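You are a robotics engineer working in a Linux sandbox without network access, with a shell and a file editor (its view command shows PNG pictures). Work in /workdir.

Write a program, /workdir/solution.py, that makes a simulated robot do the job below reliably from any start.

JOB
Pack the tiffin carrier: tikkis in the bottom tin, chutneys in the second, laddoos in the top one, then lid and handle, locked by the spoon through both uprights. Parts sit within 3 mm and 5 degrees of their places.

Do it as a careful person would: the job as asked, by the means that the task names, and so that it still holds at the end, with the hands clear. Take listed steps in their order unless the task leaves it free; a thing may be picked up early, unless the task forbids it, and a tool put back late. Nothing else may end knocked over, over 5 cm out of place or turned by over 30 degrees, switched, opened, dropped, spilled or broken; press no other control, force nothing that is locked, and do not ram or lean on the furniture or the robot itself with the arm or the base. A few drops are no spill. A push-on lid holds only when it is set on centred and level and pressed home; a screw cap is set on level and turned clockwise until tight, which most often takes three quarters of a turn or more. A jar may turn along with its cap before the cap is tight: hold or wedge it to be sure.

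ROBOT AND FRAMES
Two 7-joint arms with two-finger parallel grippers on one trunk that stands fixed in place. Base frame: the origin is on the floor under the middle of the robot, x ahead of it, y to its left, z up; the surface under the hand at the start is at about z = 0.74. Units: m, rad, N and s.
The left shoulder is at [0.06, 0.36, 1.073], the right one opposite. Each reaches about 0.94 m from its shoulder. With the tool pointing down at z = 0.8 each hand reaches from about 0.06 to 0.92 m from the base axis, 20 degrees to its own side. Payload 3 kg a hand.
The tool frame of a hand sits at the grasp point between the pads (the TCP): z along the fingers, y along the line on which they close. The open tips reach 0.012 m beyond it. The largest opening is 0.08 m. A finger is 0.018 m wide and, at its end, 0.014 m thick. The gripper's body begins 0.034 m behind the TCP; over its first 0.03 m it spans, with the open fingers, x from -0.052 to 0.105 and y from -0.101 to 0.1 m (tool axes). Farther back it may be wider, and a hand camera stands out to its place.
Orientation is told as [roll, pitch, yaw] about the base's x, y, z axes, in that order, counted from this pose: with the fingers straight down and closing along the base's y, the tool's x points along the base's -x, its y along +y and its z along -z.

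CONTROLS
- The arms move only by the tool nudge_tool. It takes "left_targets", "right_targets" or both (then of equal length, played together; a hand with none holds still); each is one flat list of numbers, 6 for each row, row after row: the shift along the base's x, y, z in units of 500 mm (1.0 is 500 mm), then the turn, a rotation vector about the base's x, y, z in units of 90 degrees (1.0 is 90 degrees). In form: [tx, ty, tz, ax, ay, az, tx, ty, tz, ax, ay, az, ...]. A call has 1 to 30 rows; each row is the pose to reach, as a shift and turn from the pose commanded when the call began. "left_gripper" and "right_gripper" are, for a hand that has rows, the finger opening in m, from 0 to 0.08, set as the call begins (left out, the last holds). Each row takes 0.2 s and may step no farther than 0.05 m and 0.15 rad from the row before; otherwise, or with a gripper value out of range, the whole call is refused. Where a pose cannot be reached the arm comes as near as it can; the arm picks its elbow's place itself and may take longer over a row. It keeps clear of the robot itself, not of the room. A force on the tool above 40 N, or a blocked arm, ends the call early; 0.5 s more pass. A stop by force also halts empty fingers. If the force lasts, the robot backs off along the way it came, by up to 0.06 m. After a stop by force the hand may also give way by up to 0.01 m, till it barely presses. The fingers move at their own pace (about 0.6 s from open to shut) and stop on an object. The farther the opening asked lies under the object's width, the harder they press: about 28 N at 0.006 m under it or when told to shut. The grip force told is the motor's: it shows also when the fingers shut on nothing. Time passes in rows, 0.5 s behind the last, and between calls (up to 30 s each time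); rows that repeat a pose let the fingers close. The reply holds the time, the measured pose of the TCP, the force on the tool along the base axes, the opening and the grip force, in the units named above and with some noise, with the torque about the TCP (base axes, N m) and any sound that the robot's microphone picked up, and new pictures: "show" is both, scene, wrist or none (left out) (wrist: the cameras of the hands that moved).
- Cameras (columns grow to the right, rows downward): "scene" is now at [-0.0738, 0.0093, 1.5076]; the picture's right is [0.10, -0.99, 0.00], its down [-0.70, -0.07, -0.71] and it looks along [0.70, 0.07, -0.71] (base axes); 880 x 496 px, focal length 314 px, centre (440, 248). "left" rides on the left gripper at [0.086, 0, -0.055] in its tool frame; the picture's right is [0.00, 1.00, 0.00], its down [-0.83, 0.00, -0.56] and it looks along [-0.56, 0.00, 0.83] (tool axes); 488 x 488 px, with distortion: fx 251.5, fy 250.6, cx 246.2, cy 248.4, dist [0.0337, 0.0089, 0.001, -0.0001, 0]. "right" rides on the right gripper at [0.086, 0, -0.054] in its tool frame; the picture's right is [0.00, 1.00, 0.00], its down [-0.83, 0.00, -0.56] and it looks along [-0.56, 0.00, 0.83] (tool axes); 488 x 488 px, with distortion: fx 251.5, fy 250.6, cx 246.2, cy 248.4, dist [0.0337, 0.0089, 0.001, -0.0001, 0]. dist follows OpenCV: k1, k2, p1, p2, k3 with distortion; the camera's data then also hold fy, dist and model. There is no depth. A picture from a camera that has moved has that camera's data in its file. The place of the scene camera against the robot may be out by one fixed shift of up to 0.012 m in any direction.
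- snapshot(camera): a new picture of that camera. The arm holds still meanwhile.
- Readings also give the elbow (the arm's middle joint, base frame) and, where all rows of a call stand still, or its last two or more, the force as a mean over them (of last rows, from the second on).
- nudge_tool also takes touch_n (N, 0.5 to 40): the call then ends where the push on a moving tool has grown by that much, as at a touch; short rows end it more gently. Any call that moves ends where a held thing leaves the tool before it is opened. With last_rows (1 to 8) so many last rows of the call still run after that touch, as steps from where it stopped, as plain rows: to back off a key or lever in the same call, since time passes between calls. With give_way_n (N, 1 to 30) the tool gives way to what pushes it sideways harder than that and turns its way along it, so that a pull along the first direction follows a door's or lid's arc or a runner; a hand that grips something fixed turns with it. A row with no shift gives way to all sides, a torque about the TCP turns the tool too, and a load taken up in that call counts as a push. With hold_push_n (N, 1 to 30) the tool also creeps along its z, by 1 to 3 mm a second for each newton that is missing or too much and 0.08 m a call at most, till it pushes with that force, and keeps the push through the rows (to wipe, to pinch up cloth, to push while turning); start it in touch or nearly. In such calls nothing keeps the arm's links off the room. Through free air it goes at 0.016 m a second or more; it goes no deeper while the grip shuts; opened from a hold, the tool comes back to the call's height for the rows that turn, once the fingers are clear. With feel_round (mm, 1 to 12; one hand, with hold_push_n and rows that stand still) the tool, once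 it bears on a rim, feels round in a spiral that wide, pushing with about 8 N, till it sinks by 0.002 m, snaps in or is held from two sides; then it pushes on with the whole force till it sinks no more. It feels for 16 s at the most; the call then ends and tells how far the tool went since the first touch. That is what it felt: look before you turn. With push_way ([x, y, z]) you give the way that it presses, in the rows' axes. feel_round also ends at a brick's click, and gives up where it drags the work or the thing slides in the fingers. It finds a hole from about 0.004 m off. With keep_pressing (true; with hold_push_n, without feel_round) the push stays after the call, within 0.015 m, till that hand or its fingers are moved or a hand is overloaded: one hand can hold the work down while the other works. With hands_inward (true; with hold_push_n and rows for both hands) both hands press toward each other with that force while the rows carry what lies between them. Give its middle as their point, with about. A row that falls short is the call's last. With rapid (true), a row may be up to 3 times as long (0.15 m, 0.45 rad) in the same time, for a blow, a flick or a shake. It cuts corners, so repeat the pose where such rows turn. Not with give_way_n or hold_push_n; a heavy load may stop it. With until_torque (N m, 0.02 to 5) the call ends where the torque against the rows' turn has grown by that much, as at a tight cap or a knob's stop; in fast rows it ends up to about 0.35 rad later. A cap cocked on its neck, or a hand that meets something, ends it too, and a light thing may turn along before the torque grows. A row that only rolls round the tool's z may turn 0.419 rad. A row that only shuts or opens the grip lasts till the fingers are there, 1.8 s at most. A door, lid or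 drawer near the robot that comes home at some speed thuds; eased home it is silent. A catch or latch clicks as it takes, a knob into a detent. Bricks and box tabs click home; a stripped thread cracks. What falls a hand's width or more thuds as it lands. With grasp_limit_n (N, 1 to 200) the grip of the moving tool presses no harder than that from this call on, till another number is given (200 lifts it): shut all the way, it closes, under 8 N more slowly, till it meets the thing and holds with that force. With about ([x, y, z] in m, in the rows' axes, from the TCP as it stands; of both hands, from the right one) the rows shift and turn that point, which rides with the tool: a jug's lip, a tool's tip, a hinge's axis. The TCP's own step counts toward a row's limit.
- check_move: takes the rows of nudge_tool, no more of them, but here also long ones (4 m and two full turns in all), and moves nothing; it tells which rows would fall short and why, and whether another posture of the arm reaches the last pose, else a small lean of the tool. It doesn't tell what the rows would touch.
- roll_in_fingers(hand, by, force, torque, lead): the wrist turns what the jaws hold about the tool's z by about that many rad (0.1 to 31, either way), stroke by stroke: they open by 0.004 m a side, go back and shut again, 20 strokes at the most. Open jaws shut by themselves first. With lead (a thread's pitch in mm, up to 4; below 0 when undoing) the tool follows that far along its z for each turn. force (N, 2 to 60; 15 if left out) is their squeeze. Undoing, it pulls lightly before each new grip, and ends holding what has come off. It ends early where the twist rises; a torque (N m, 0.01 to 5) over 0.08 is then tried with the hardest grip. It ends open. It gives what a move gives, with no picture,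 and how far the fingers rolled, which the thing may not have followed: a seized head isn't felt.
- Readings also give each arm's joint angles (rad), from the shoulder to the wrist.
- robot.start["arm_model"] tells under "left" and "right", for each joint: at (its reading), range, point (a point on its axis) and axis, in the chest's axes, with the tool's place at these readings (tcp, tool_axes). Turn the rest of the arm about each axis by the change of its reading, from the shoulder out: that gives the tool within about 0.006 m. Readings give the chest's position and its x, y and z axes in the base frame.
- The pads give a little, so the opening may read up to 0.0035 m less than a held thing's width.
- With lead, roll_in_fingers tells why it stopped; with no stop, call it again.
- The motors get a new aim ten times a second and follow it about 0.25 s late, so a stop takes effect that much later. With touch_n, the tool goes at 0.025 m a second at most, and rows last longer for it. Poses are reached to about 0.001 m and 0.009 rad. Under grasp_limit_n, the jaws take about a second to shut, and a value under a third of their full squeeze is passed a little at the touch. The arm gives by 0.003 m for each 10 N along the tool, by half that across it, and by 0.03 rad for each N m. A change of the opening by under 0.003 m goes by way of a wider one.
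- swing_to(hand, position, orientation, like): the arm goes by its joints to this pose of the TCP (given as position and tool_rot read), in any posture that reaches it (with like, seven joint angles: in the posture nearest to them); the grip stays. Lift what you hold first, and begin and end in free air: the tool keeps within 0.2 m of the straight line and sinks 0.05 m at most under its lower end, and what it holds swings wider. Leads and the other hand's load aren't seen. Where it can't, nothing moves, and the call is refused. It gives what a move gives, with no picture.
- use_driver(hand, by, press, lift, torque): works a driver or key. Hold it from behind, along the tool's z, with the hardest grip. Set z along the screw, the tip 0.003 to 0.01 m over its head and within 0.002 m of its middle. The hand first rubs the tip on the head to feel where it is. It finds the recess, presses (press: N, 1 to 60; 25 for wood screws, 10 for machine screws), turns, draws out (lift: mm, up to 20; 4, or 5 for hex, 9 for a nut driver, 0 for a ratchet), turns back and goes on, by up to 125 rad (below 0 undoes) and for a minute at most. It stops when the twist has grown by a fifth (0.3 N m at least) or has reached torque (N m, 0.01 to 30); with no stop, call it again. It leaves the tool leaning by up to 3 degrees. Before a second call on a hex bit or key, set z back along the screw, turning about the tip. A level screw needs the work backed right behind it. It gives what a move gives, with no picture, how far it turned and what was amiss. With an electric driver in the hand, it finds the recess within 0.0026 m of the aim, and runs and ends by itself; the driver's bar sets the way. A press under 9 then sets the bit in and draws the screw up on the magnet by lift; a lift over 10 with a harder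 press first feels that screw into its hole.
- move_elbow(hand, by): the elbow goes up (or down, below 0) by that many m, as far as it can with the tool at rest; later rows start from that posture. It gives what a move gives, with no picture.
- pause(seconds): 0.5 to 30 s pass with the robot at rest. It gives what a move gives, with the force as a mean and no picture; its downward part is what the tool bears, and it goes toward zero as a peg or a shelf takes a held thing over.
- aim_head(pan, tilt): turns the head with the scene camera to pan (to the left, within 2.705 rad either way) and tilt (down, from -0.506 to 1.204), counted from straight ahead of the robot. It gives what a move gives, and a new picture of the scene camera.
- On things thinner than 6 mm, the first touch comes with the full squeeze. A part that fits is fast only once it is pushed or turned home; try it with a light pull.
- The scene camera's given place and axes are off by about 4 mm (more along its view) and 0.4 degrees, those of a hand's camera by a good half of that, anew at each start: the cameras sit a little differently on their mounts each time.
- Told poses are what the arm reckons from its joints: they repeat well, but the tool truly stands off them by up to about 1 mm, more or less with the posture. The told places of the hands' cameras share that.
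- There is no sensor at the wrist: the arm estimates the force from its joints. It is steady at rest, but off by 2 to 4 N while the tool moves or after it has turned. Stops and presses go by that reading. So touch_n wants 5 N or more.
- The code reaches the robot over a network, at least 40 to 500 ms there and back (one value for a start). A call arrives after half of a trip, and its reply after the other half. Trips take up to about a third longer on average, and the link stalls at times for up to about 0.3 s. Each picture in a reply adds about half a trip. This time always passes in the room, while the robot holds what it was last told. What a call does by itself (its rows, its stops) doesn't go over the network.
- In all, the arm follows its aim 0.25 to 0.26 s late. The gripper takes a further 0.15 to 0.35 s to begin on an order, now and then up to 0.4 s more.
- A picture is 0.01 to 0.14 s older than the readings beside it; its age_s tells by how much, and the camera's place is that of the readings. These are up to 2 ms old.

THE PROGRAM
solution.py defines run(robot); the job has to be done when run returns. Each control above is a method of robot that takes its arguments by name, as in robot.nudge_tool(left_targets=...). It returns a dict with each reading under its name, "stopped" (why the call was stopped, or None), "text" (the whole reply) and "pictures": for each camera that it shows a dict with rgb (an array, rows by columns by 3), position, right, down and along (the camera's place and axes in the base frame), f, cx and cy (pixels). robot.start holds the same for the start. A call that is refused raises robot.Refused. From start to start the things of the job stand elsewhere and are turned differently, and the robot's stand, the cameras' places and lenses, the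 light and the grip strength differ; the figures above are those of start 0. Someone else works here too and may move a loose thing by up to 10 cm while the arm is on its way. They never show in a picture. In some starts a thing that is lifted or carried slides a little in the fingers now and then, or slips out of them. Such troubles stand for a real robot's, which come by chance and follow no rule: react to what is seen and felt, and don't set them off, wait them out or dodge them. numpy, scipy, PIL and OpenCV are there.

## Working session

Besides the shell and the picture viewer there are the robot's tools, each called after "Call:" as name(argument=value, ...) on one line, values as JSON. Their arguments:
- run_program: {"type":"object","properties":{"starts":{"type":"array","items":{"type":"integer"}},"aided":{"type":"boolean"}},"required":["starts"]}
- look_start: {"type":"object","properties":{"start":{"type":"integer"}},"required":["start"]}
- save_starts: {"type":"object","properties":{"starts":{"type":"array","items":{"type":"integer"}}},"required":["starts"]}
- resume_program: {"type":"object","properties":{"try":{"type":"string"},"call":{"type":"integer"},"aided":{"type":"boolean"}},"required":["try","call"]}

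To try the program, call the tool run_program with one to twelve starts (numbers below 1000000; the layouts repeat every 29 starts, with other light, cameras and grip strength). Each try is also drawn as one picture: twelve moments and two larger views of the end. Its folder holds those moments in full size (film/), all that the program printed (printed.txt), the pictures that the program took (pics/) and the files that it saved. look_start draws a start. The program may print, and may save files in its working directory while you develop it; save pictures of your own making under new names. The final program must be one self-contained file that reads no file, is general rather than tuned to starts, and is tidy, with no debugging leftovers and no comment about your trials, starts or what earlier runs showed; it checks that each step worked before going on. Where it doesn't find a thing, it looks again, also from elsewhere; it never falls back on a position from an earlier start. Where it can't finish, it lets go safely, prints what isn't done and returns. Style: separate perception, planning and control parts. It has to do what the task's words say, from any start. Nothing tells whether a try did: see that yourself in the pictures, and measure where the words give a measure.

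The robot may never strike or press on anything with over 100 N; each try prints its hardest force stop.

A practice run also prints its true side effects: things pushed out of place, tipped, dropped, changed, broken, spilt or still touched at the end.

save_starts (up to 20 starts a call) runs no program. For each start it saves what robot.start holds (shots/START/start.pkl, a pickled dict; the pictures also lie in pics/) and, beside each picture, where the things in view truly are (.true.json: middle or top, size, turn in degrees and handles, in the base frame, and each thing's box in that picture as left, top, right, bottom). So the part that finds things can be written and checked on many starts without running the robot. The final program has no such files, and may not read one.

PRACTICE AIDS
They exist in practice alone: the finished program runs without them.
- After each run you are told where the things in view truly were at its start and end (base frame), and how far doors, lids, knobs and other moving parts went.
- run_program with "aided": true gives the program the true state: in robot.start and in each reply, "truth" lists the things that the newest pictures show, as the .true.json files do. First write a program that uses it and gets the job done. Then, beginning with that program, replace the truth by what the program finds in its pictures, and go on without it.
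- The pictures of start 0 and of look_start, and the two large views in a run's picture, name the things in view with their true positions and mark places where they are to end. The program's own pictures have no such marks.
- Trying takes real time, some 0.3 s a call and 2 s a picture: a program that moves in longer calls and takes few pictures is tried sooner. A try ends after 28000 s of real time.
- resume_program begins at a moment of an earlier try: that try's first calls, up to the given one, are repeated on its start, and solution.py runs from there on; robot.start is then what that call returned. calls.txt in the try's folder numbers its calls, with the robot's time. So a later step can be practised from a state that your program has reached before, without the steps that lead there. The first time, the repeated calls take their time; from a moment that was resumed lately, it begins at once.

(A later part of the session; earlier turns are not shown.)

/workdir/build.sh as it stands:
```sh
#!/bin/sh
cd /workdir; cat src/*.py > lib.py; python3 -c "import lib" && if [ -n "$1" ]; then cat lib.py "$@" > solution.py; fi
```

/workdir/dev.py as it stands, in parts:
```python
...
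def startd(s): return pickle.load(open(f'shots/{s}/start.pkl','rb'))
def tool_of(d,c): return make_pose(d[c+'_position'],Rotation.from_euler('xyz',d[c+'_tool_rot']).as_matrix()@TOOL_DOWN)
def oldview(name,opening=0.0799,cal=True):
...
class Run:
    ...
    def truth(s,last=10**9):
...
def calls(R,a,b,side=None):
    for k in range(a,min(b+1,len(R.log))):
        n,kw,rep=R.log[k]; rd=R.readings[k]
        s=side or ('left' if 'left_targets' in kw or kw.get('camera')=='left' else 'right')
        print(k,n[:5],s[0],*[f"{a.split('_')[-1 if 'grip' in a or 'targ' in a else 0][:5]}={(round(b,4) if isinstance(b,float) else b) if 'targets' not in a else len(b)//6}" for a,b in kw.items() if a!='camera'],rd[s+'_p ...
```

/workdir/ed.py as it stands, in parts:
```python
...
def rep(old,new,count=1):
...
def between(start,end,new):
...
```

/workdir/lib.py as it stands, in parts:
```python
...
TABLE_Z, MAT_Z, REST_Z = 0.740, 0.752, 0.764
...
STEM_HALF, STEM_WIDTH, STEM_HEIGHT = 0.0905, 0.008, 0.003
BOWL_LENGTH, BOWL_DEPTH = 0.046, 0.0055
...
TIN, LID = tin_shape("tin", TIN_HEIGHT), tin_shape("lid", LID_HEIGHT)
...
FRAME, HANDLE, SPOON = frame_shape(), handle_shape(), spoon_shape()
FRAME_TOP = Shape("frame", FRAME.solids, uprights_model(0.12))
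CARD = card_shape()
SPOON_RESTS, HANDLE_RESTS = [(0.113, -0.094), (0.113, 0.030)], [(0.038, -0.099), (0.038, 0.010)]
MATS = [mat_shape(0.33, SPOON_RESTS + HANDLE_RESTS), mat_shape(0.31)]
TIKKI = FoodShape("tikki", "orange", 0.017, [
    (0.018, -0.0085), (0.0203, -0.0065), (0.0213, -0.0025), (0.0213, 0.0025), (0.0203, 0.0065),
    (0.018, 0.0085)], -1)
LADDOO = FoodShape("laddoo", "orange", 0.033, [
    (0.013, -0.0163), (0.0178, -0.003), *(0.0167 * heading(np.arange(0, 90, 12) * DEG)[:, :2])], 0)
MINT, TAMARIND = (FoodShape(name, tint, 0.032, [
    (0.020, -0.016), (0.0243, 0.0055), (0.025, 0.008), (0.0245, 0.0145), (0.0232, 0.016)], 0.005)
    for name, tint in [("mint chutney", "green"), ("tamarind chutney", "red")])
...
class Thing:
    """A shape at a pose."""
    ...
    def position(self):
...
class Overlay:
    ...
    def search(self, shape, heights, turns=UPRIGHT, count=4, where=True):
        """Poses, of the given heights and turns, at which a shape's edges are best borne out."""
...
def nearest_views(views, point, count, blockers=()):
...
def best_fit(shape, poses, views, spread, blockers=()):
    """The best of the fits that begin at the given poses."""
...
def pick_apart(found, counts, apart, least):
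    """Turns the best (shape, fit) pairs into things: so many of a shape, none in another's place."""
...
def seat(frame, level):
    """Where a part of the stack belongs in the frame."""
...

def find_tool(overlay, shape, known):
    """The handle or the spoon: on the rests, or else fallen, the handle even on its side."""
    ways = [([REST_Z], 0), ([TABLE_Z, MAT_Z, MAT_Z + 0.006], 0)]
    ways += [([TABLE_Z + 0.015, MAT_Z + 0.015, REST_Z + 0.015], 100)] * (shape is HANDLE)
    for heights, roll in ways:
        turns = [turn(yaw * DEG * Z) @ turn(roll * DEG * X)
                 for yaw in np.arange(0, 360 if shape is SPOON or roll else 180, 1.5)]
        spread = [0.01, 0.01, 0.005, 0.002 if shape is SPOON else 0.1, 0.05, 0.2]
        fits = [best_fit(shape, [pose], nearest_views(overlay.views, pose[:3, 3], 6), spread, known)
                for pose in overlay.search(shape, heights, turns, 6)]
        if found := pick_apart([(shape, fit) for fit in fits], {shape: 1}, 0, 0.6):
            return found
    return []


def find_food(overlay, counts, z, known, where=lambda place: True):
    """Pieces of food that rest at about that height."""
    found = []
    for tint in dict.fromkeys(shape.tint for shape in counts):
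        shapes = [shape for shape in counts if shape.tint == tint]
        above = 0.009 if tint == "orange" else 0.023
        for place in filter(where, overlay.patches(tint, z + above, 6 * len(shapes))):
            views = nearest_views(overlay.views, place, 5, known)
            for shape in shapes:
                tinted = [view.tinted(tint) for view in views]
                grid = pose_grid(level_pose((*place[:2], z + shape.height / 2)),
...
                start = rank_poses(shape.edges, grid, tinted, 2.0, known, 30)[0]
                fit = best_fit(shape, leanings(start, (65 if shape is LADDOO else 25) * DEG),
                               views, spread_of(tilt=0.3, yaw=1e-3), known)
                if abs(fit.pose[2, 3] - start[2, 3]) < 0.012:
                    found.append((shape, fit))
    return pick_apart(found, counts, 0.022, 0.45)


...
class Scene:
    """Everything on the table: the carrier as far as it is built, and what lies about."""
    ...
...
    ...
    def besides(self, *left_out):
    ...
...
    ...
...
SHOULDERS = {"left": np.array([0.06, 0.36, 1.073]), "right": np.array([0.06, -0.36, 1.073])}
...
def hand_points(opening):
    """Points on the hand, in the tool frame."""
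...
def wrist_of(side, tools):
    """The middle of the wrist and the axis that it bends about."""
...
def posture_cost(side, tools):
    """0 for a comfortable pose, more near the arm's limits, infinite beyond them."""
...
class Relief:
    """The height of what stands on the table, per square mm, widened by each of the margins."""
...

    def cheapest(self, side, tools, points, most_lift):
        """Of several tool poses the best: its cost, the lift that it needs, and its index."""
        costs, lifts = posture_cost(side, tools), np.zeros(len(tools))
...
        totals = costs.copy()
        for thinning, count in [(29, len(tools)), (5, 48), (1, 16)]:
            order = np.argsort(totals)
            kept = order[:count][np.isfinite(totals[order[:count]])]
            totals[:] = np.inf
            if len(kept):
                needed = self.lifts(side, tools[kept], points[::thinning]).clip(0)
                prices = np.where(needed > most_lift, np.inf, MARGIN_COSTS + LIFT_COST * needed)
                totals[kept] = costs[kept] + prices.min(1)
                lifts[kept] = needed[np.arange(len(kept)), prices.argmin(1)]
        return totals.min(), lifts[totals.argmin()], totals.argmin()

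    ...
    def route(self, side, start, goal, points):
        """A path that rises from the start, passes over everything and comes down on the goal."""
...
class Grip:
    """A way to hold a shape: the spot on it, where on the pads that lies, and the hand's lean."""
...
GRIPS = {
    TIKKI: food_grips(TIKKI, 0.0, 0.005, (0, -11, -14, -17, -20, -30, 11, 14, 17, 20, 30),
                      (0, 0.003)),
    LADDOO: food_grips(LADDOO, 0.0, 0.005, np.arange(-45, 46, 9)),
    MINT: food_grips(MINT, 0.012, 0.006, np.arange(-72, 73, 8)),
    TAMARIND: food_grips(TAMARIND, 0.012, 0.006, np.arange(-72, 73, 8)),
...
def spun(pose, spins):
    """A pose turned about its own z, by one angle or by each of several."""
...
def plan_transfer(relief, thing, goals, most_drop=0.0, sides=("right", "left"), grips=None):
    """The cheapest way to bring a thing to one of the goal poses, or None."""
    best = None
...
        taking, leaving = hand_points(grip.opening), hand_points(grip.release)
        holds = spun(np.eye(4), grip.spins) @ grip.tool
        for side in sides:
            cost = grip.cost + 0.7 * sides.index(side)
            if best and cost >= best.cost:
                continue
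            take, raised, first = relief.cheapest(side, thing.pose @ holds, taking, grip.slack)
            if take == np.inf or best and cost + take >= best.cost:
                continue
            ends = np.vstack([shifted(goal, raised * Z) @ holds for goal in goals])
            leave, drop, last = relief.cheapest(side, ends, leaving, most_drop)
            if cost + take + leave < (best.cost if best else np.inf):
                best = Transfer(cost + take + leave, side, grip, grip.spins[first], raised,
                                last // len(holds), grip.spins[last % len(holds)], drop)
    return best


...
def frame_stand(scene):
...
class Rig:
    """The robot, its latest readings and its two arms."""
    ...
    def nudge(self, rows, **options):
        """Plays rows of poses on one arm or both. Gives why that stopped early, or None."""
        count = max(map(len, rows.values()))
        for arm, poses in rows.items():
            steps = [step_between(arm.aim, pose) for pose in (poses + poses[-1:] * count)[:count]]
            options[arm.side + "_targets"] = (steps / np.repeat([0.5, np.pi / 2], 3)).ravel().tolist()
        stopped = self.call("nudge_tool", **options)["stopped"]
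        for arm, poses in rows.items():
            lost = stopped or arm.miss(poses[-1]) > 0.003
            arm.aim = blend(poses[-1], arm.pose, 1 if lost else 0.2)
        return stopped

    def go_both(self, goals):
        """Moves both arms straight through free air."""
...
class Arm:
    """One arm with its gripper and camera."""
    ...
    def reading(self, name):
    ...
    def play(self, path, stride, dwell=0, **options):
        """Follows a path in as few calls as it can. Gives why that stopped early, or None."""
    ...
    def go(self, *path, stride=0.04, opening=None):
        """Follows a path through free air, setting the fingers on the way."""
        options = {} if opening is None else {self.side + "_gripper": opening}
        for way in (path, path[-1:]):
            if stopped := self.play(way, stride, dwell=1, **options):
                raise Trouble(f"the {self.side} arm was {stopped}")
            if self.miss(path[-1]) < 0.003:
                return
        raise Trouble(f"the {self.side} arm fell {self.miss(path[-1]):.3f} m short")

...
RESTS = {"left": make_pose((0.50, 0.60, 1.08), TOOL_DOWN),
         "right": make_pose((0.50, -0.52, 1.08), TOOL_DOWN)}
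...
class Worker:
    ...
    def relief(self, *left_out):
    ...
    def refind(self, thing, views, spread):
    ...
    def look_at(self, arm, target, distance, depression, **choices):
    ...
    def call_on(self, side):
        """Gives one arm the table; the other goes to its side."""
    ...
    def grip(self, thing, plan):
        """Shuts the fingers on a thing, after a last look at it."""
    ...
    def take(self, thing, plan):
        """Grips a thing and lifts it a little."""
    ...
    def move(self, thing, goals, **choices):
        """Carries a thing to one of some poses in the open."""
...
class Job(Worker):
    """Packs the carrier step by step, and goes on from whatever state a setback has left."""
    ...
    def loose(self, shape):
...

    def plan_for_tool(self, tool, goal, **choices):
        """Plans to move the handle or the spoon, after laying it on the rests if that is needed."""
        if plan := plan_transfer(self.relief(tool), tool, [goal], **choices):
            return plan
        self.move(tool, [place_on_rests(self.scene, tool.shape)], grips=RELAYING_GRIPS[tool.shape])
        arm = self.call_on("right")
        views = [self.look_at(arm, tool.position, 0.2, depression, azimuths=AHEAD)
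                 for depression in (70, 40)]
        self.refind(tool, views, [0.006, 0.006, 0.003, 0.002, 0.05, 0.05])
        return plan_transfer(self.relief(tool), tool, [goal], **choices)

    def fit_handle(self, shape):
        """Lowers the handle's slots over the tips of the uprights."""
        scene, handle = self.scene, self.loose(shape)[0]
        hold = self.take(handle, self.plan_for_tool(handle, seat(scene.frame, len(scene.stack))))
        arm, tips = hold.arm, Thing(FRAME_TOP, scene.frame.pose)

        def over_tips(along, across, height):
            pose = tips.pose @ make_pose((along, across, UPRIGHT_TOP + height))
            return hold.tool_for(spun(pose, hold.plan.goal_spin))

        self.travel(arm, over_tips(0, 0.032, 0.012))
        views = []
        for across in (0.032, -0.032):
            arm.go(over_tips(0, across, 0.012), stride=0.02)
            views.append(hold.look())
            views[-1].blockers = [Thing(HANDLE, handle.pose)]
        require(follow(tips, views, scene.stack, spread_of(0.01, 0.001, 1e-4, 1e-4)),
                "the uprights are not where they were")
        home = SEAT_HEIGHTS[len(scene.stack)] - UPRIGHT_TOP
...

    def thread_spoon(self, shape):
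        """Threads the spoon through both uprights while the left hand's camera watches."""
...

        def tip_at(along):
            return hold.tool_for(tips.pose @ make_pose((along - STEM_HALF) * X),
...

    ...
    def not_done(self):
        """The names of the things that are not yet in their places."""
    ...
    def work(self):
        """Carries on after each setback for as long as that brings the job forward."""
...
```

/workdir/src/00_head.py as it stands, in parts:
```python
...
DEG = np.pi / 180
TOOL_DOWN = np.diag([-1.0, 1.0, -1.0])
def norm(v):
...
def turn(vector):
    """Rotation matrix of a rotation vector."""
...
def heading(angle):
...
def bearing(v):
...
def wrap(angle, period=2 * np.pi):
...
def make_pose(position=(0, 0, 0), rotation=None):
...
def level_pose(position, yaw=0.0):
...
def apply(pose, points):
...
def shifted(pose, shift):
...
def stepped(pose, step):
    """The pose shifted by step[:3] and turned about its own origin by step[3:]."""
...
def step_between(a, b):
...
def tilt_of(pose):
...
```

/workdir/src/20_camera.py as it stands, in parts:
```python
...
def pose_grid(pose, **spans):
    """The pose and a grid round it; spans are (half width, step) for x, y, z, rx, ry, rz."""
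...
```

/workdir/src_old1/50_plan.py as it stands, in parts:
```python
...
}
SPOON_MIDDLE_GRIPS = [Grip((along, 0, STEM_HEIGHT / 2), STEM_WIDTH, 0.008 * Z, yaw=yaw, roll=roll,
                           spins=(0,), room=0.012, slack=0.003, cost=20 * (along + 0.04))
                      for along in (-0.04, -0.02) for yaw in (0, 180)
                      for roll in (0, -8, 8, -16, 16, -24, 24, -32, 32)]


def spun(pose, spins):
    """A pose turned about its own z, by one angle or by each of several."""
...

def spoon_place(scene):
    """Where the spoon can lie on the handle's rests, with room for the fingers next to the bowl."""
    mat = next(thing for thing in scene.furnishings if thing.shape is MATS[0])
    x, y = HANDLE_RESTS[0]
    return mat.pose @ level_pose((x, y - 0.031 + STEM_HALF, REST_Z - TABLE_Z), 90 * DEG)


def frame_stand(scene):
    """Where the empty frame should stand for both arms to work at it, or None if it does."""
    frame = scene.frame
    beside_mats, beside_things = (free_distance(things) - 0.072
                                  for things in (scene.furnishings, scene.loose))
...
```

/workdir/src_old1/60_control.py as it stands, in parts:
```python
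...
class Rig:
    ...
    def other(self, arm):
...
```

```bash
                         rx=(12 * DEG, 3 * DEG), ry=(10 * DEG, 2 * DEG))
    starts = distinct(rank_poses(shape.edges, grid, views, blockers=blockers), 4, 0.003)
    spread = [0.01, 0.01, 0.005, 0.002 if shape is SPOON else 0.05, 0.05, 0.05]
    fit = best_fit(shape, starts, views, spread, blockers)
    print("on stack", shape.name, (step_between(np.eye(4), inverse(home) @ fit.pose) * 1e3).round(1), round(fit.support, 2), fit.count)  # DBG
    return pick_apart([(shape, fit)] * int(fit.pose[2, 3] > home[2, 3] - 0.004), {shape: 1}, 0, 0.5)


''')
between("class Scene:",None,'''class Scene:
    """Everything on the table: the carrier as far as it is built, and what lies about."""

    def __init__(self):
        self.frame = None
        self.stack = []  # the parts that are known to sit in the frame
        self.packed = []  # the food in the top tin
        self.loose, self.furnishings = [], []

    def find_all(self, views):
        """Finds the carrier and the loose things anew. Tells whether the frame was seen."""
        overlay, level = Overlay(views), len(self.stack)
        pose = find_frame(overlay, self.stack, self.frame)
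        if pose is None:
            return False
        self.frame = self.frame or Thing(FRAME, pose)
        self.move_carrier(pose)
        self.loose = find_on_stack(self, nearest_views(views, seat(self.frame, level)[:3, 3], 6))
        self.loose += find_vessels(overlay, self.missing(TIN, LID), self.blockers(),
                                   ticks(TABLE_Z, MAT_Z, 0.007), where=away_from([self.frame], 0.1))
        if len(self.furnishings) <= len(MATS):
            self.furnishings = []
            self.furnishings = find_furnishings(overlay, self.things)
        if any(self.missing(TIN, LID).values()):
            heights = TABLE_Z + np.arange(0.006, max(0.07, SEAT_HEIGHTS[level] + 0.04), 0.009)
            self.loose += find_vessels(Overlay(views, self.things), self.missing(TIN, LID),
                                       self.blockers(), heights, TUMBLED)
        blockers = self.blockers()
        wanted = {shape: len(places) for menu in MENU[max(0, level - 1):]
                  for shape, places in menu.items()}
        self.loose += find_food(overlay, wanted, MAT_Z, blockers, lambda place: (
            not level or norm((place - self.frame.position)[:2]) > TIN_RADIUS))
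        for shape, count in self.missing(HANDLE, SPOON).items():
            self.loose += find_tool(overlay, shape, blockers) if count else []
        for thing in self.loose:
            self.rest(thing)
        return True

    def count_packed(self, overlay):
        """Finds the food in the top tin."""
        tin, floor = self.stack[-1], self.tin_floor()[2, 3]
        wanted = {shape: len(places) for shape, places in self.menu().items()}
        self.packed = find_food(overlay, wanted, floor + 0.006, [self.frame, tin],
                                lambda place: norm((place - tin.position)[:2]) < TIN_RADIUS)
        for food in self.packed:
            z = floor + food.shape.height / 2
            if food.position[2] < z + 0.004:
                flat = best_fit(food.shape, [level_pose((*food.position[:2], z))],
                                overlay.views, FLAT, [self.frame, tin])
                print("flat", round(flat.support, 2), round(food.fit.support, 2), round(tilt_of(food.pose) / DEG))  # DBG
                food.pose = flat.pose if flat.support > 0.45 else food.pose
        print("packed", [(f.shape.name, (apply(inverse(self.tin_floor()), f.position) * 1e3).round(1).tolist(), round(tilt_of(f.pose) / DEG)) for f in self.packed])  # DBG

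    def move_carrier(self, pose):
        """Gives the frame a new pose; what it holds goes along."""
        change = pose @ inverse(self.frame.pose)
        for thing in [self.frame, *self.stack, *self.packed]:
            thing.pose = change @ thing.pose

    @property
    def things(self):
        carrier = [self.frame, *self.stack, *self.packed] if self.frame else []
        return carrier + self.loose + self.furnishings

    def besides(self, *left_out):
        return [thing for thing in self.things if thing not in left_out]

    def loose_ones(self, *shapes):
        return [thing for thing in self.loose if thing.shape in shapes]

    def missing(self, *shapes):
        """How many parts of each shape have not been found."""
        found = [thing.shape for thing in self.things]
        return {shape: STACK.count(shape) - found.count(shape) for shape in shapes}

    def blockers(self, thing=None):
        """What may hide a thing from a camera."""
        return [other for other in self.besides(thing) if other.shape not in MATS and (
            thing is None or flat_distance(thing.pose, other.pose) < 0.17)]

    def floor_z(self, points):
        """The height of the table or the mat under points."""
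        points = np.asarray(points) * (1, 1, 0) + (TABLE_Z + 0.001) * Z
        covered = np.zeros(points.shape[:-1], bool)
        for mat in self.furnishings:
            if mat.shape in MATS:
                covered |= mat.hides(100 * Z, points)
        return np.where(covered, MAT_Z, TABLE_Z)

    def lay_flat(self, food):
        food.pose = levelled(food.pose, self.floor_z(food.position) + food.shape.height / 2)

    def rest(self, thing):
        """Levels a thing's pose where the thing must be lying flat on what is under it."""
        shape = thing.shape
        if shape.tint:
            floors = self.floor_z(thing.position + revolved([(0, 0), (shape.radius - 0.003, 0)]))
            if (floors[0] == floors.max()
                    and abs(thing.position[2] - floors[0] - shape.height / 2) < 0.005
                    and tilt_of(thing.pose) < (40 if shape is LADDOO else 24) * DEG):
                self.lay_flat(thing)
        elif tilt_of(thing.pose) < 3 * DEG and shape is not SPOON:
            z = min((TABLE_Z, MAT_Z, REST_Z), key=lambda z: abs(z - thing.position[2]))
            thing.pose = levelled(thing.pose, z if abs(z - thing.position[2]) < 0.003 else None)

    def menu(self):
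        return MENU[len(self.stack) - 1]

    def lacking(self):
        """The kinds of food of which the top tin has too few."""
        packed = [food.shape for food in self.packed]
        return [shape for shape, places in self.menu().items() if packed.count(shape) < len(places)]

    def tin_floor(self):
        """The pose of the top tin's floor, with the frame's axes."""
        floor = seat(self.frame, len(self.stack) - 1) @ make_pose(TIN_FLOOR * Z)
        floor[:2, 3] = self.stack[-1].position[:2]
        return floor

    def arrived(self):
        """The next part of the stack if it lies on the carrier, else None."""
        return next((part for part in self.loose_ones(STACK[len(self.stack)])
                     if flat_distance(part.pose, self.frame.pose) < 0.1
                     and part.position[2] > seat(self.frame, len(self.stack))[2, 3] - 0.02), None)

    def tip_of(self, spoon):
        """How far the spoon's tip lies beyond the frame's middle."""
        return apply(inverse(self.frame.pose) @ spoon.pose, STEM_HALF * X)[0]

    def is_seated(self, part):
        """Whether the next part has gone down on the stack, or the spoon through both holes."""
        off = apply(inverse(seat(self.frame, len(self.stack))), part.position)
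        print("seated?", part.shape.name, (off * 1e3).round(1), round(tilt_of(part.pose) / DEG, 1))  # DBG
        if part.shape is SPOON:
            return self.tip_of(part) > UPRIGHT_X + 0.002 and norm(off[1:]) < 0.004
        most_tilt = (4 if part.shape is HANDLE else 1.6) * DEG
        return norm(off[:2]) < 0.005 and off[2] < 0.0025 and tilt_of(part.pose) < most_tilt
''')
rep("x=(0.012, 0.003), y=(0.012, 0.003), z=(0.009, 0.003))","x=(0.012, 0.003), y=(0.012, 0.003), z=(0.015, 0.003))")
rep("above = 0.014 if tint == \"orange\" else 0.028","above = 0.009 if tint == \"orange\" else 0.023")
# ---- planning
rep('''    def __init__(self, things):
        heights''','''    def __init__(self, things, shunned=()):
        """Tool poses like the shunned ones cost more."""
        self.shunned = shunned
        heights''')
rep('''        totals = costs.copy()
''','''        for tool in self.shunned:
            costs += 4 * (np.abs(tools - tool) < (0.2, 0.2, 0.2, 0.02)).all((1, 2))
        totals = costs.copy()
''')
rep("CARRY_Z = 0.822\n","FINGER_WIDTH = 0.018\nCARRY_Z = 0.822\n")
rep("for pitch in (0, -10, 10, -20, 20, -30, 30)]","for pitch in range(-40, 41, 10)]")
rep("0.012, 0.006, np.arange(-40, 41, 8))","0.012, 0.006, np.arange(-72, 73, 8))",2)
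between("            for along, depth, pitch in [(0.012","def spun(",'''            for along, depth, pitch in [(0.012, 0.004, 0), (0.012, 0.004, -15), (0.0125, 0.0035, -30)]],
}
RELAYING_GRIPS = {
    HANDLE: [Grip(GRIP_Z * Z, 2 * GRIP_RADIUS, 0.005 * Z, pitch=pitch, roll=roll,
                  spins=(0, np.pi), room=0.008, slack=0.002)
             for pitch in (0, -20, 20) for roll in (0, -30, 30, -45, 45, -60, 60)],
    SPOON: [Grip((along, 0, STEM_HEIGHT / 2), STEM_WIDTH, 0.005 * Z, yaw=yaw, roll=roll,
                 spins=(0,), room=0.012, slack=0.0055, cost=20 * (along + 0.055))
            for along in (-0.055, -0.04, -0.025) for yaw in (0, 180) for roll in range(-32, 33, 8)],
}


''')
rep('''    best = None
    for grip in sorted(grips or GRIPS[thing.shape], key=lambda grip: grip.cost):''','''    best = None
    for grip in sorted(grips or GRIPS[thing.shape], key=lambda grip: grip.cost) if goals else []:''')
rep("ALL_SPINS = np.arange(0, 360, 3) * DEG\n","ALL_SPINS = np.arange(0, 360, 3) * DEG\nAHEAD = np.arange(-30, 31, 15) * DEG\n")
between("def viewpoint(",None,'''def viewpoint(relief, side, target, distance, depression, azimuths=ALL_SPINS[::5], keep_from=None):
    """A free tool pose from which a hand's camera looks down on a point at about some angle."""
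    points = hand_points(0.08)
    other_hand = None if keep_from is None else cKDTree(keep_from)
    for farther in np.linspace(0, 1, 6):
        angle = depression + 0.4 * farther * (40 * DEG - depression)
        tools = []
        for azimuth, above in itertools.product(azimuths, (0, 12 * DEG, 24 * DEG)):
            pitch = np.clip(angle - above - CAMERA_DEPRESSION, -40 * DEG, 0)
            rotation = turn(azimuth * Z) @ turn(pitch * Y) @ TOOL_DOWN
            sight = np.cos(angle) * heading(azimuth) - np.sin(angle) * Z
            eye = target - (distance + 0.1 * farther) * sight
            tool = make_pose(eye - rotation @ CAMERA_PLACE, rotation)
            if not other_hand or other_hand.query(apply(tool, points[::3]))[0].min() > 0.035:
                tools.append(tool)
        if tools:
            cost, _, best = relief.cheapest(side, np.array(tools), points + 0.015 * Z, 0)
            if cost < np.inf:
                return tools[best]
    return None


def place_on_rests(scene, shape):
    """Where the handle or the spoon can lie on the handle's rests, the spoon's bowl on one."""
    mat = [thing for thing in scene.furnishings if thing.shape is MATS[0]][0]
    first, second = (np.array([x, y, REST_Z - TABLE_Z]) for x, y in HANDLE_RESTS)
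    span = norm(second - first)
    if shape is HANDLE:
        return mat.pose @ level_pose((first + second) / 2, 90 * DEG)
    return (mat.pose @ level_pose(second, 90 * DEG) @ make_pose(rotation=turn(BOWL_DEPTH / span * Y))
            @ make_pose((STEM_HALF + BOWL_LENGTH / 2 - span) * X))


def farther_shoulder():
    """Per cell of the table map: how far the farther one of the shoulders is."""
    return np.max([norm((MAP_POINTS - shoulder)[..., :2]) for shoulder in SHOULDERS.values()], 0)


def frame_stand(scene):
    """Where the empty frame should go for both arms to work at it (or None), and the food there."""
    frame, food = scene.frame, [thing for thing in scene.loose if thing.shape.tint]
    beside_mats, beside_parts, beside_all = (
        free_distance(things) - 0.072
        for things in (scene.furnishings, scene.loose_ones(*STACK), scene.loose))
    covers = {piece: ~away_from([piece], piece.shape.radius + 0.084) for piece in food}
    costs = (farther_shoulder().clip(0.68) + 3 * (0.015 - beside_mats).clip(0)
             + (0.04 - beside_all).clip(0, 0.028) + 0.01 * sum(covers.values())
             + 0.1 * norm((MAP_POINTS - frame.position)[..., :2]))
    askew = wrap(bearing(frame.pose[:3, 0]) - 90 * DEG, np.pi)
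    allowed = (beside_mats > 0.006) & (beside_parts > 0.012) & working_area(scene, 0.05)
    cell, place, merit = next(peaks(np.where(allowed, -costs, -9), 1, 0.01))
    if merit == -9 or abs(askew) < 15 * DEG and costs[cells_of(frame.position)] + merit < 0.03:
        return None, []
    return level_pose((*place, TABLE_Z), 90 * DEG), [piece for piece in food if covers[piece][cell]]


def parking_places(scene, food, keep_free=()):
    """Free, flat places where a piece of food will stand upright when it is let go."""
    others = [other for other in [*scene.besides(food), *keep_free] if other.shape not in MATS]
    frames = [other for other in others if other.shape is FRAME]
    floors, room = scene.floor_z(MAP_POINTS), free_distance(others)
    flat = ndimage.maximum_filter(floors, 35) == ndimage.minimum_filter(floors, 35)
    merits = 3 * room.clip(0, 0.06) + 2 * free_distance(frames).clip(0, 0.1) - farther_shoulder()
    allowed = flat & working_area(scene, 0.005) & (room > food.shape.radius + 0.01)
    places = []
    for cell, place, merit in peaks(np.where(allowed, merits, -9), 3, 0.04):
        for pose in leanings(level_pose((*place, 0)), 15 * DEG, 4) if merit > -9 else []:
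            lowest = apply(pose, food.shape.skin)[:, 2].min()
            places.append(shifted(pose, (floors[cell] + 0.0015 - lowest) * Z))
    return places


def food_places(scene, food):
    """The unclaimed places for a piece of food on the top tin's floor, moved to where it fits."""
    shape, back = food.shape, inverse(scene.tin_floor())
    others = [(other.shape, apply(back, other.position)[:2])
              for other in scene.packed if other is not food]
    places = list(np.array(scene.menu()[shape]))
    for kind, spot in others:
        if kind is shape:
            places.pop(norm(places - spot).argmin())
    spots = revolved([(r, 0) for r in ticks(0, TIN_RADIUS - 0.006 - shape.radius, 0.001)], 0.001)
    spots = np.vstack([*places, spots[:, :2]])
    for kind, spot in others:
        spots = spots[norm(spots - spot) > shape.radius + kind.radius + 0.001]
    return [make_pose((*spots[norm(spots - place).argmin()], shape.height / 2))
            for place in places if len(spots)]


def packing_order(food):
    """Food that lies on something else comes first, then the rest from right to left."""
    return food.position[2] < MAT_Z + food.shape.height / 2 + 0.005, food.position[1]
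''')
E
cat > rec_new.txt <<'E'
def _prepare(job):
    """dev: when resuming, set the stack from the truth"""
    r = job.rig.robot
    if r.start["clock"] < 1: return
    import os, json
    level, filled = RESUME
    job.scene.frame = Thing(FRAME, level_pose((0.6, 0.1, TABLE_Z), 90 * DEG))
    job.scene.stack = [Thing(STACK[k], seat(job.scene.frame, k)) for k in range(level)]
    job.filled = filled
    for arm in job.rig.arms.values():
        if arm.opening < 0.01: arm.fingers(0.012)
        if arm.aim[2, 3] < 0.96: arm.go(shifted(arm.aim, (0.96 - arm.aim[2, 3]) * Z))
    for arm in job.rig.arms.values():
        arm.go(RESTS[arm.side], opening=0.08)
E
cat rec_new.txt >> rec.py; rm rec_new.txt; echo "RESUME = (4, 3)" > res.py; ./build.sh rec.py res.py; cat t3.py; python3 -m pyflakes lib.py 2>&1 | head
```

```text
from dev import *
import sys
NAMES={'tin':'tiffin tin','lid':'shallow tiffin lid','frame':'tiffin frame','tikki':'fried tikki','handle':'carrying handle'}
MID={'tin':.024,'lid':.009,'frame':.084,'handle':.0233}
def cmp(th,T):
    c=apply(th.pose,[0,0,MID.get(th.shape.name,0)]); ts=[t for t in T if t['name']==NAMES.get(th.shape.name,th.shape.name)]
    sup=f"s{th.fit.support:.2f}" if hasattr(th,'fit') else ''
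    if not ts: return f"{th.shape.name} {c[0]:.3f},{c[1]:.3f},{c[2]:.4f} y{bearing(th.pose[:3,0])/DEG:.1f} {sup}"
    t=min(ts,key=lambda t:norm(c-t['centre'])); e=(c-t['centre'])*1e3
    x=f" dy{wrap(bearing(th.pose[:3,0])/DEG-t['yaw'],180):.1f}" if th.shape in(FRAME,HANDLE) else ''
    return f"{th.shape.name[:4]} {e[0]:.1f},{e[1]:.1f},{e[2]:.1f} t{tilt_of(th.pose)/DEG:.0f}/{t['tilt']}{x} {sup}"
if __name__=='__main__':
  for s in map(int,sys.argv[1:]):
    R=Run(f'6/{s}'); V=R.views(); O=Overlay(V); T=R.truth(); tt=[time.time()]
    fr,st=find_carrier(O); tt.append(time.time()); K=[fr]+st
    K+=find_vessels(O,{TIN:3,LID:1},K); tt.append(time.time())
    K+=find_furnishings(O,K); tt.append(time.time())
    B=[k for k in K if k.shape not in MATS]
    K+=find_tool(O,HANDLE,[REST_Z],B)+find_tool(O,SPOON,[REST_Z],B); tt.append(time.time())
    K+=find_food(O,{TIKKI:4,LADDOO:4,MINT:1,TAMARIND:1},0.747,B); tt.append(time.time())
    print('---',s,len(K),np.diff(tt).round(1),[(float(a),b) for a,b in fr.found]); print(' | '.join(cmp(k,T) for k in K))
python3.13: No module named pyflakes
```

```bash
cd /workdir; python3 - <<'E'
from ed import *
between("def find_tool(","def find_food(",'''def find_tool(overlay, shape, known):
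    """The handle or the spoon, on the rests or else lying lower."""
    turns = [turn(yaw * DEG * Z) for yaw in np.arange(0, 360 if shape is SPOON else 180, 1.5)]
    spread = [0.01, 0.01, 0.005, 0.002 if shape is SPOON else 0.1, 0.05, 0.2]
    for heights in ([REST_Z], [TABLE_Z, TABLE_Z + 0.006, MAT_Z, MAT_Z + 0.006]):
        fits = [best_fit(shape, pose_grid(pose, ry=(3 * DEG, 3 * DEG))[1:],
                         nearest_views(overlay.views, pose[:3, 3], 6), spread, known)
                for pose in overlay.search(shape, heights, turns, 6)]
        if found := pick_apart([(shape, fit) for fit in fits], {shape: 1}, 0, 0.6):
            return found
    return []


''')
between("RELAYING_GRIPS = {","def spun(",'''SPOON_MIDDLE_GRIPS = [
    Grip((along, 0, STEM_HEIGHT / 2), STEM_WIDTH, 0.005 * Z, yaw=yaw, roll=roll, spins=(0,),
         room=0.012, slack=0.0055, cost=20 * (along + 0.055))
    for along in (-0.055, -0.04, -0.025) for yaw in (0, 180) for roll in range(-32, 33, 8)]


''')
between("def place_on_rests(","def farther_shoulder(",'''def spoon_place(scene):
    """Where the spoon lies with its bowl on one of the handle's rests and its stem on the other."""
    mat = [thing for thing in scene.furnishings if thing.shape is MATS[0]][0]
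    first, second = (np.array([x, y, REST_Z - TABLE_Z]) for x, y in HANDLE_RESTS)
    span = norm(second - first)
    slope = make_pose(rotation=turn(BOWL_DEPTH / span * Y))
    return (mat.pose @ level_pose(second, 90 * DEG) @ slope
            @ make_pose((STEM_HALF + BOWL_LENGTH / 2 - span) * X))


''')
between("    def plan_for_tool(","    def fit_handle(","")
rep('''        hold = self.take(handle, self.plan_for_tool(handle, seat(scene.frame, len(scene.stack))))
''','''        goal = seat(scene.frame, len(scene.stack))
        hold = self.take(handle, plan_transfer(self.relief(handle), handle, [goal]))
''')
between('''    def thread_spoon(self, shape):''','''        def tip_at(along):''','''    def take_spoon(self, spoon):
        """Grips the spoon next to its bowl, after laying it on the rests if that is needed."""
        scene = self.scene
        nearly_home = seat(scene.frame, len(scene.stack)) @ make_pose(-0.03 * X)

        def plan():
            return plan_transfer(self.relief(spoon), spoon, [nearly_home], sides=("right",))

        if scene.arrived():
            return self.grip(spoon, plan())
        if not plan():
            self.move(spoon, [spoon_place(scene)], grips=SPOON_MIDDLE_GRIPS)
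            views = [self.look_at(self.call_on("right"), spoon.position, 0.2, angle, azimuths=AHEAD)
                     for angle in (70, 40)]
            self.refind(spoon, views, [0.006, 0.006, 0.003, 0.002, 0.05, 0.05])
        return self.take(spoon, plan())

    def thread_spoon(self, shape):
        """Threads the spoon through both uprights while the left hand's camera watches."""
        scene, spoon = self.scene, self.loose(shape)[0]
        tips, begun = Thing(FRAME_TOP, scene.frame.pose), bool(scene.arrived())
        hold = self.take_spoon(spoon)
        arm, left = hold.arm, self.rig.left

''')
rep("    def cheapest(self, side, tools, points, most_lift):","    def cheapest(self, side, tools, points, most_lift, extra=0.0):")
rep("costs, lifts = posture_cost(side, tools), np.zeros","costs, lifts = posture_cost(side, tools) + extra, np.zeros")
rep("            leave, drop, last = relief.cheapest(side, ends, leaving, most_drop)","            tilts = np.repeat([tilt_of(goal) for goal in goals], len(holds))\n            leave, drop, last = relief.cheapest(side, ends, leaving, most_drop, 8 * tilts)")
E
./build.sh rec.py res.py
cat > t3.py <<'E'
from dev import *
import sys, lib
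NAMES={'tin':'tiffin tin','lid':'shallow tiffin lid','frame':'tiffin frame','tikki':'fried tikki','handle':'carrying handle'}
MID={'tin':.024,'lid':.009,'frame':.084,'handle':.0233}
SH={s.name:s for s in (TIN,LID,FRAME,HANDLE,SPOON,CARD,TIKKI,LADDOO,MINT,TAMARIND)}
def cmp(th,T,tol=0):
    c=apply(th.pose,[0,0,MID.get(th.shape.name,0)]); ts=[t for t in T if t['name']==NAMES.get(th.shape.name,th.shape.name)]
    sup=f"s{th.fit.support:.2f}" if hasattr(th,'fit') else ''
    if not ts: return f"{th.shape.name} {c[0]:.3f},{c[1]:.3f},{c[2]:.4f} y{bearing(th.pose[:3,0])/DEG:.1f} {sup}" if not tol or th.shape is SPOON else ''
    t=min(ts,key=lambda t:norm(c-t['centre'])); e=(c-t['centre'])*1e3
    if abs(e).max()<tol and abs(tilt_of(th.pose)/DEG-t['tilt'])<3*tol: return ''
    x=f" dy{wrap(bearing(th.pose[:3,0])/DEG-t['yaw'],180):.1f}" if th.shape in(FRAME,HANDLE) else ''
    return f"{th.shape.name[:4]} {e[0]:.1f},{e[1]:.1f},{e[2]:.1f} t{tilt_of(th.pose)/DEG:.0f}/{t['tilt']}{x} {sup}"
def save(S,f): pickle.dump([(t.shape.name,t.shape is MATS[1],t.pose) for t in S.things],open(f,'wb'))
def load(f):
    S=Scene()
    for n,second,pose in pickle.load(open(f,'rb')):
        t=Thing(MATS[second] if n=='mat' else SH[n],pose)
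        if n=='frame': S.frame=t
        else: (S.furnishings if n in('mat','card') else S.loose).append(t)
    return S
if __name__=='__main__':
  lib.print=lambda *a:0
  for s in sys.argv[1:]:
    R=Run(s if '/' in s else f'6/{s}'); V=R.views(15 if '/' in s else 999)[2:]; T=R.truth(15 if '/' in s else 999); t0=time.time()
    S=Scene(); S.find_all(V); os.makedirs('scenes',exist_ok=True); save(S,f"scenes/{int(s.split('/')[-1])%29}.pkl")
    print('---',s,len(S.things),round(time.time()-t0),'s',' | '.join(filter(None,(cmp(k,T,2) for k in S.things))),flush=True)
E
(python3 t3.py 0 2 5 10 11 > o1.txt 2>&1 &  python3 t3.py 13 17 18 21 25 > o2.txt 2>&1; wait); cat o1.txt o2.txt
```

```text
--- 0 20 49 s spoon 0.823,-0.292,0.7634 y97.0 s0.83
--- 2 20 47 s tin 2.0,-0.3,0.0 t0/0 s0.62 | spoon 0.874,-0.185,0.7631 y88.1 s0.80
--- 5 20 39 s spoon 0.822,-0.252,0.7619 y84.7 s0.86
--- 10 20 35 s spoon 0.826,-0.080,0.7615 y89.7 s0.84
--- 11 20 32 s spoon 0.827,-0.231,0.7622 y89.6 s0.85
--- 13 20 49 s spoon 0.822,-0.285,0.7634 y93.4 s0.85
--- 17 20 44 s spoon 0.830,-0.093,0.7623 y87.4 s0.84
--- 18 20 38 s tikk 0.9,0.4,-0.1 t8/0 s0.86 | spoon 0.827,-0.181,0.7617 y89.5 s0.83
--- 21 20 32 s spoon 0.825,-0.131,0.7622 y91.8 s0.83
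--- 25 20 34 s spoon 0.825,-0.181,0.7631 y90.2 s0.81
```

```bash
cd /workdir; cat > fake.py <<'E'
"""dry run of the job on saved scenes with a perfect robot and perfect perception"""
import sys, lib, types, builtins
from t3 import *
class Fake:
    class Refused(Exception): pass
    def __init__(s):
        s.start=startd(1); s.r={k:v for k,v in s.start.items()}; s.T={c:tool_of(s.r,c) for c in('left','right')}; s.n=0; s.bad=[]
    def nudge_tool(s,**k):
        s.n+=1
        for c in s.T:
            if c+'_targets' in k:
                rows=np.reshape(k[c+'_targets'],(-1,6))*np.repeat([.5,np.pi/2],3); assert len(rows)<=30
                P=[s.T[c]]+[stepped(s.T[c],r) for r in rows]
                for a,b in zip(P,P[1:]):
                    d=step_between(a,b); assert norm(d[:3])<=.05 and norm(d[3:])<=.15
                far=norm(wrist_of(c,np.array(P))[0]-SHOULDERS[c]).max()
                if far>0.712: s.bad.append((s.n,c,round(far,3)))
                s.T[c]=T=P[-1]; s.r[c+'_position']=T[:3,3]; s.r[c+'_tool_rot']=Rotation.from_matrix(T[:3,:3]@TOOL_DOWN).as_euler('xyz')
            if c+'_gripper' in k:
                w=k[c+'_gripper']; h=s.job.hold
                s.r[c+'_width']=h.plan.grip.width if w==0 and h else w; s.r[c+'_finger_force']=10
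        return {**s.r,'stopped':None}
    def pause(s,**k): return {**s.r,'stopped':None}
def dry(S,verbose=False):
    out=[]
    def pr(*a):
        if a[0]=='take': out.append(f"{a[1][:4]} {a[2][0]} c{a[4]} l{a[6]}"+(f" d{a[10]:.0f}" if a[10]>1 else ''))
        elif 'Trouble' in a[0] or a[0]=='slide' or verbose: out.append(' '.join(map(str,a)))
    lib.print=pr
    lib.Arm.look=lambda a,**k:types.SimpleNamespace(tool=a.pose,blockers=[])
    lib.follow=lambda *a:True; lib.fit_in_hand=lambda s,ih,*a:ih; lib.calibrate_mount=lambda v:np.ones(6); lib.Overlay=lambda *a:None
    lib.Scene.find_all=lambda s,v:True; lib.Scene.count_packed=lambda s,o:None
    lib.find_on_stack=lambda s,v:[s.arrived()]
    r=Fake(); job=r.job=Job(r); job.scene=S
    lib.find_food=lambda o,c,z,k,where:[t for t in S.loose if t.shape in c and where(t.position)]
    lib.MOST_SETBACKS=2; t0=time.time(); job.work()
    return f"{r.n} calls {time.time()-t0:.0f}s frame {S.frame.position[:2].round(3)} left {job.not_done()} far {r.bad}\n   "+' | '.join(out)
if __name__=='__main__':
    for s in sys.argv[1:]: builtins.print(s,dry(load(f'scenes/{s}.pkl')),flush=True)
E
(python3 fake.py 0 2 5 10 11 > o1.txt 2>&1 &  python3 fake.py 13 17 18 21 25 > o2.txt 2>&1; wait); cat o1.txt o2.txt
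```

```text
0 339 calls 85s frame [0.606 0.042] left ['spoon'] far []
   tikk r c0.0 l0 | fram r c1.6 l30 | tin l c0.0 l0 | tikk r c8.0 l11 d6 | tikk r c8.9 l11 d8 | tikk r c9.7 l14 d6 | tikk l c10.6 l14 d5 | tin l c0.0 l0 | mint r c13.2 l32 d20 | tama r c4.8 l16 d7 | tin l c0.1 l0 | ladd r c2.7 l27 | ladd r c2.7 l27 | ladd r c3.8 l18 d2 | ladd r c2.5 l27 | ladd l c4.3 l18 d2 | lid l c0.0 l0 | hand r c0.1 l0 | spoo r c1.2 l8 | spoo r c0.3 l0 | Trouble: the spoon does not come to its place | Trouble: the spoon does not come to its place
2 359 calls 80s frame [0.652 0.146] left ['spoon'] far []
   fram l c0.8 l0 | tin l c0.0 l0 | tikk r c6.9 l20 d4 | tikk r c10.0 l11 d6 | tikk l c10.0 l14 d5 | tikk r c6.0 l30 d4 | tikk l c10.0 l14 d5 | tin l c0.1 l0 | mint l c8.0 l16 d7 | tama r c5.4 l40 | tama r c8.7 l8 d15 | tin l c0.1 l0 | ladd r c3.6 l27 | ladd r c4.5 l18 | ladd r c5.5 l18 d2 | ladd l c4.3 l18 d2 | lid l c0.7 l20 | hand r c0.5 l15 | spoo r c3.8 l16 | spoo r c0.5 l0 | Trouble: the spoon does not come to its place | Trouble: the spoon does not come to its place
5 330 calls 75s frame [0.608 0.042] left ['spoon'] far []
   tikk r c0.1 l0 | fram r c0.9 l15 | tin l c0.0 l0 | tikk r c8.0 l11 d6 | tikk r c8.1 l11 d6 | tikk r c9.1 l14 d5 | tikk r c11.8 l14 d5 | tin l c0.0 l0 | mint l c7.6 l16 d7 | tama r c6.9 l16 d7 | tin l c0.1 l0 | ladd r c2.7 l27 | ladd r c2.7 l27 | ladd r c3.8 l18 d2 | ladd l c4.5 l18 d2 | lid l c0.0 l0 | hand r c0.1 l0 | spoo r c1.1 l8 | spoo r c0.3 l0 | Trouble: the spoon does not come to its place | Trouble: the spoon does not come to its place
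10 296 calls 63s frame [0.576 0.192] left ['spoon'] far []
   tikk r c0.1 l0 | ladd r c0.2 l9 | fram l c0.7 l0 | tin l c0.1 l0 | tikk r c6.5 l20 d4 | tikk r c8.8 l11 d7 | tikk l c9.9 l14 d5 | tikk l c10.0 l14 d5 | tin l c0.1 l0 | mint l c5.2 l16 d7 | tama l c9.9 l64 | tama r c5.7 l16 d7 | tin l c0.1 l0 | ladd r c2.8 l27 | ladd r c3.6 l27 | ladd l c4.3 l18 d2 | ladd l c4.2 l18 d2 | lid l c0.0 l0 | hand r c0.2 l0 | spoo r c3.0 l16 | spoo r c0.3 l0 | Trouble: the left hand finds no place to look from | spoo r c0.6 l15 | Trouble: the left hand finds no place to look from
11 328 calls 35s frame [0.598 0.054] left ['spoon'] far []
   ladd l c2.9 l27 | fram l c0.8 l0 | tin l c0.0 l0 | tikk r c7.9 l11 d6 | tikk r c9.0 l11 d8 | tikk r c9.8 l14 d6 | tikk l c10.9 l14 d5 | tin l c0.0 l0 | mint l c6.3 l16 d7 | tama r c5.5 l16 d7 | tin l c0.1 l0 | ladd r c2.7 l27 | ladd r c2.8 l27 | ladd r c3.8 l18 d2 | ladd l c4.8 l18 d2 | lid l c0.1 l0 | hand r c0.1 l0 | spoo r c1.1 l8 | spoo r c0.3 l0 | Trouble: the spoon does not come to its place | Trouble: the spoon does not come to its place
13 322 calls 76s frame [0.666 0.   ] left ['spoon'] far []
   fram r c0.4 l0 | tin l c0.0 l0 | tikk r c5.1 l20 d4 | tikk r c8.1 l11 d6 | tikk r c9.1 l14 d5 | tikk l c10.0 l14 d5 | tin l c0.0 l0 | mint l c8.2 l16 d7 | tama r c5.8 l16 d7 | tin l c0.1 l0 | ladd r c2.6 l27 | ladd r c2.6 l27 | ladd r c3.7 l18 d2 | ladd l c4.5 l18 d2 | lid l c1.4 l20 | hand r c0.1 l0 | spoo r c1.2 l8 | spoo r c0.3 l0 | Trouble: the spoon does not come to its place | Trouble: the spoon does not come to its place
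17 315 calls 73s frame [0.594 0.214] left ['spoon'] far []
   fram r c0.8 l0 | tin l c0.1 l0 | tikk l c6.6 l20 d4 | tikk l c8.6 l11 d6 | tikk l c9.9 l14 d5 | tikk l c12.2 l14 d5 | tin l c0.1 l0 | mint l c5.2 l16 d7 | tama l c15.1 l40 d12 | tin l c0.1 l0 | ladd r c3.1 l27 | ladd l c3.9 l27 | ladd l c4.3 l18 d2 | ladd r c5.8 l18 d2 | lid l c0.1 l0 | hand r c0.5 l15 | spoo r c2.7 l16 | spoo r c0.3 l0 | Trouble: the left hand finds no place to look from | spoo r c0.7 l15 | Trouble: the spoon does not come to its place
18 342 calls 90s frame [0.602 0.092] left ['spoon'] far []
   ladd r c3.2 l36 | tikk r c1.2 l14 | fram l c0.9 l0 | tin l c0.0 l0 | tikk r c5.1 l20 d5 | tikk l c6.6 l20 d5 | tikk r c8.6 l17 d14 | tikk r c9.2 l14 d5 | tin l c0.1 l0 | mint l c5.2 l16 d7 | tama r c6.8 l16 d7 | tin l c0.0 l0 | ladd r c2.6 l27 | ladd r c2.9 l27 | ladd r c3.8 l18 d2 | ladd l c4.3 l18 d2 | lid l c0.0 l0 | hand r c0.1 l0 | spoo r c1.4 l8 | spoo r c0.3 l0 | Trouble: the spoon does not come to its place | Trouble: the spoon does not come to its place
21 131 calls 34s frame [0.606 0.134] left ['tamarind chutney', 'laddoo', 'laddoo', 'laddoo', 'laddoo', 'tin', 'lid', 'handle', 'spoon'] far []
   tikk r c0.0 l0 | fram l c0.8 l0 | tin l c0.0 l0 | tikk r c8.0 l11 d6 | tikk r c8.5 l11 d6 | tikk r c9.9 l14 d6 | tikk l c9.9 l14 d5 | tin l c0.0 l0 | mint l c5.2 l16 d7 | Trouble: no hand can bring the tamarind chutney to its place | Trouble: no hand can bring the tamarind chutney to its place
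25 80 calls 23s frame [0.588 0.138] left ['tikki', 'mint chutney', 'tamarind chutney', 'laddoo', 'laddoo', 'laddoo', 'laddoo', 'tin', 'tin', 'lid', 'handle', 'spoon'] far []
   fram r c0.2 l0 | tin l c0.0 l0 | tikk r c7.9 l11 d6 | tikk l c8.9 l11 d6 | tikk r c10.1 l14 d6 | Trouble: no hand can bring the tikki to its place | Trouble: no hand can bring the tikki to its place
```

```bash
cd /workdir; cat > t17.py <<'E'
from t3 import *
S=load('scenes/21.pkl'); t=S.loose_ones(TAMARIND)[0]; print(t.position,t.pose[:3,2],[ (f.shape.name,f.position.round(3)) for f in S.furnishings],S.loose_ones(SPOON)[0].position)
S.frame.pose=frame_stand(S)[0]; S.loose=[x for x in S.loose if x.shape not in (TIKKI,MINT)]
rel=Relief(S.besides(t))
for g in GRIPS[TAMARIND][1::2]:
    holds=spun(np.eye(4),g.spins)@g.tool
    print(round(np.degrees(np.arctan2(g.tool[0,2],-g.tool[2,2]))),[(round(posture_cost(s,t.pose@holds).min(),1),round(rel.cheapest(s,t.pose@holds,hand_points(g.opening),g.slack)[0],1),norm(wrist_of(s,t.pose@holds)[0]-SHOULDERS[s]).min().round(3)) for s in('left','right')])
S=load('scenes/25.pkl'); print(S.frame.position,frame_stand(S)[0][:2,3],[(t.position.round(3),t.pose[:3,2].round(2)) for t in S.loose_ones(TIKKI)],[ (f.shape.name,f.position.round(3)) for f in S.furnishings])
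E
python3 t17.py | sed 's/np.float64//g'
```

```text
[0.8778 0.0156 0.7629] [0.4314 0.0094 0.9021] [('mat', array([0.718, 0.444, 0.74 ])), ('mat', array([ 0.71 , -0.115,  0.74 ])), ('card', array([1.047, 0.205, 0.74 ]))] [ 0.8246 -0.1305  0.7622]
72 [((inf), (inf), (0.71)), ((inf), (inf), (0.722))]
64 [((inf), (inf), (0.714)), ((inf), (inf), (0.726))]
56 [((inf), (inf), (0.723)), ((inf), (inf), (0.735))]
48 [((inf), (inf), (0.738)), ((inf), (inf), (0.75))]
40 [((inf), (inf), (0.757)), ((inf), (inf), (0.77))]
32 [((inf), (inf), (0.78)), ((inf), (inf), (0.793))]
24 [((inf), (inf), (0.807)), ((inf), (inf), (0.82))]
16 [((inf), (inf), (0.836)), ((inf), (inf), (0.849))]
8 [((inf), (inf), (0.867)), ((inf), (inf), (0.88))]
0 [((inf), (inf), (0.899)), ((inf), (inf), (0.912))]
-8 [((inf), (inf), (0.867)), ((inf), (inf), (0.88))]
-16 [((inf), (inf), (0.836)), ((inf), (inf), (0.849))]
-24 [((inf), (inf), (0.807)), ((inf), (inf), (0.82))]
-32 [((inf), (inf), (0.78)), ((inf), (inf), (0.793))]
-40 [((inf), (inf), (0.757)), ((inf), (inf), (0.77))]
-48 [((inf), (inf), (0.738)), ((inf), (inf), (0.75))]
-56 [((inf), (inf), (0.723)), ((inf), (inf), (0.735))]
-64 [((inf), (inf), (0.714)), ((inf), (inf), (0.726))]
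-72 [((inf), (inf), (0.71)), ((inf), (inf), (0.722))]
[0.615  0.1303 0.74  ] [0.588 0.138] [(array([ 0.595, -0.274,  0.76 ]), array([0., 0., 1.])), (array([ 0.562, -0.105,  0.76 ]), array([-0.,  0.,  1.])), (array([0.578, 0.012, 0.756]), array([0.02, 0.59, 0.81])), (array([ 0.589, -0.178,  0.76 ]), array([0., 0., 1.]))] [('mat', array([0.694, 0.388, 0.74 ])), ('mat', array([ 0.713, -0.161,  0.74 ])), ('card', array([1.004, 0.161, 0.74 ]))]
```

```bash
cd /workdir; cat > x1.py <<'E'

def run(robot):
    rig = Rig(robot)
    for side, yaw in (("left", -23), ("right", 25)):
        arm = rig.arms[side]
        rig.go_both({a: RESTS[a.side] for a in rig.arms.values()})
        for spin in (0, 180):
            R = turn(yaw * DEG * Z) @ turn(-46 * DEG * Y) @ turn(spin * DEG * Z) @ TOOL_DOWN
            def at(d):
                T = make_pose(SHOULDERS[side] + 0.8 * heading(yaw * DEG) - 0.10 * Z, R)
                for _ in range(20): T = shifted(T, (d - norm(wrist_of(side, T)[0] - SHOULDERS[side])) * heading(yaw * DEG))
                return T
            if spin:
                for T in Relief([]).route(side, arm.aim, shifted(at(0.62), 0.05*Z), hand_points(0.08))[::10]: arm.go(T)
            for d in (0.69, 0.708, 0.712, 0.715, 0.718, 0.722, 0.62):
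                T = at(d)
                s = arm.play([T], 0.04, dwell=1)
                txt = [l for l in rig.readings["text"].split("\n") if "reach" in l]
                print(side, spin, d, (step_between(T, arm.pose) * 1e3).round(1), arm.reading("joint angles")[3], arm.reading("force"), s, [t[-80:] for t in txt])
            arm.go(shifted(arm.aim, 0.05 * Z))
        for T in Relief([]).route(side, arm.aim, RESTS[side], hand_points(0.08))[::10]: arm.go(T)
E
./build.sh x1.py
```

```text
(no output)
```

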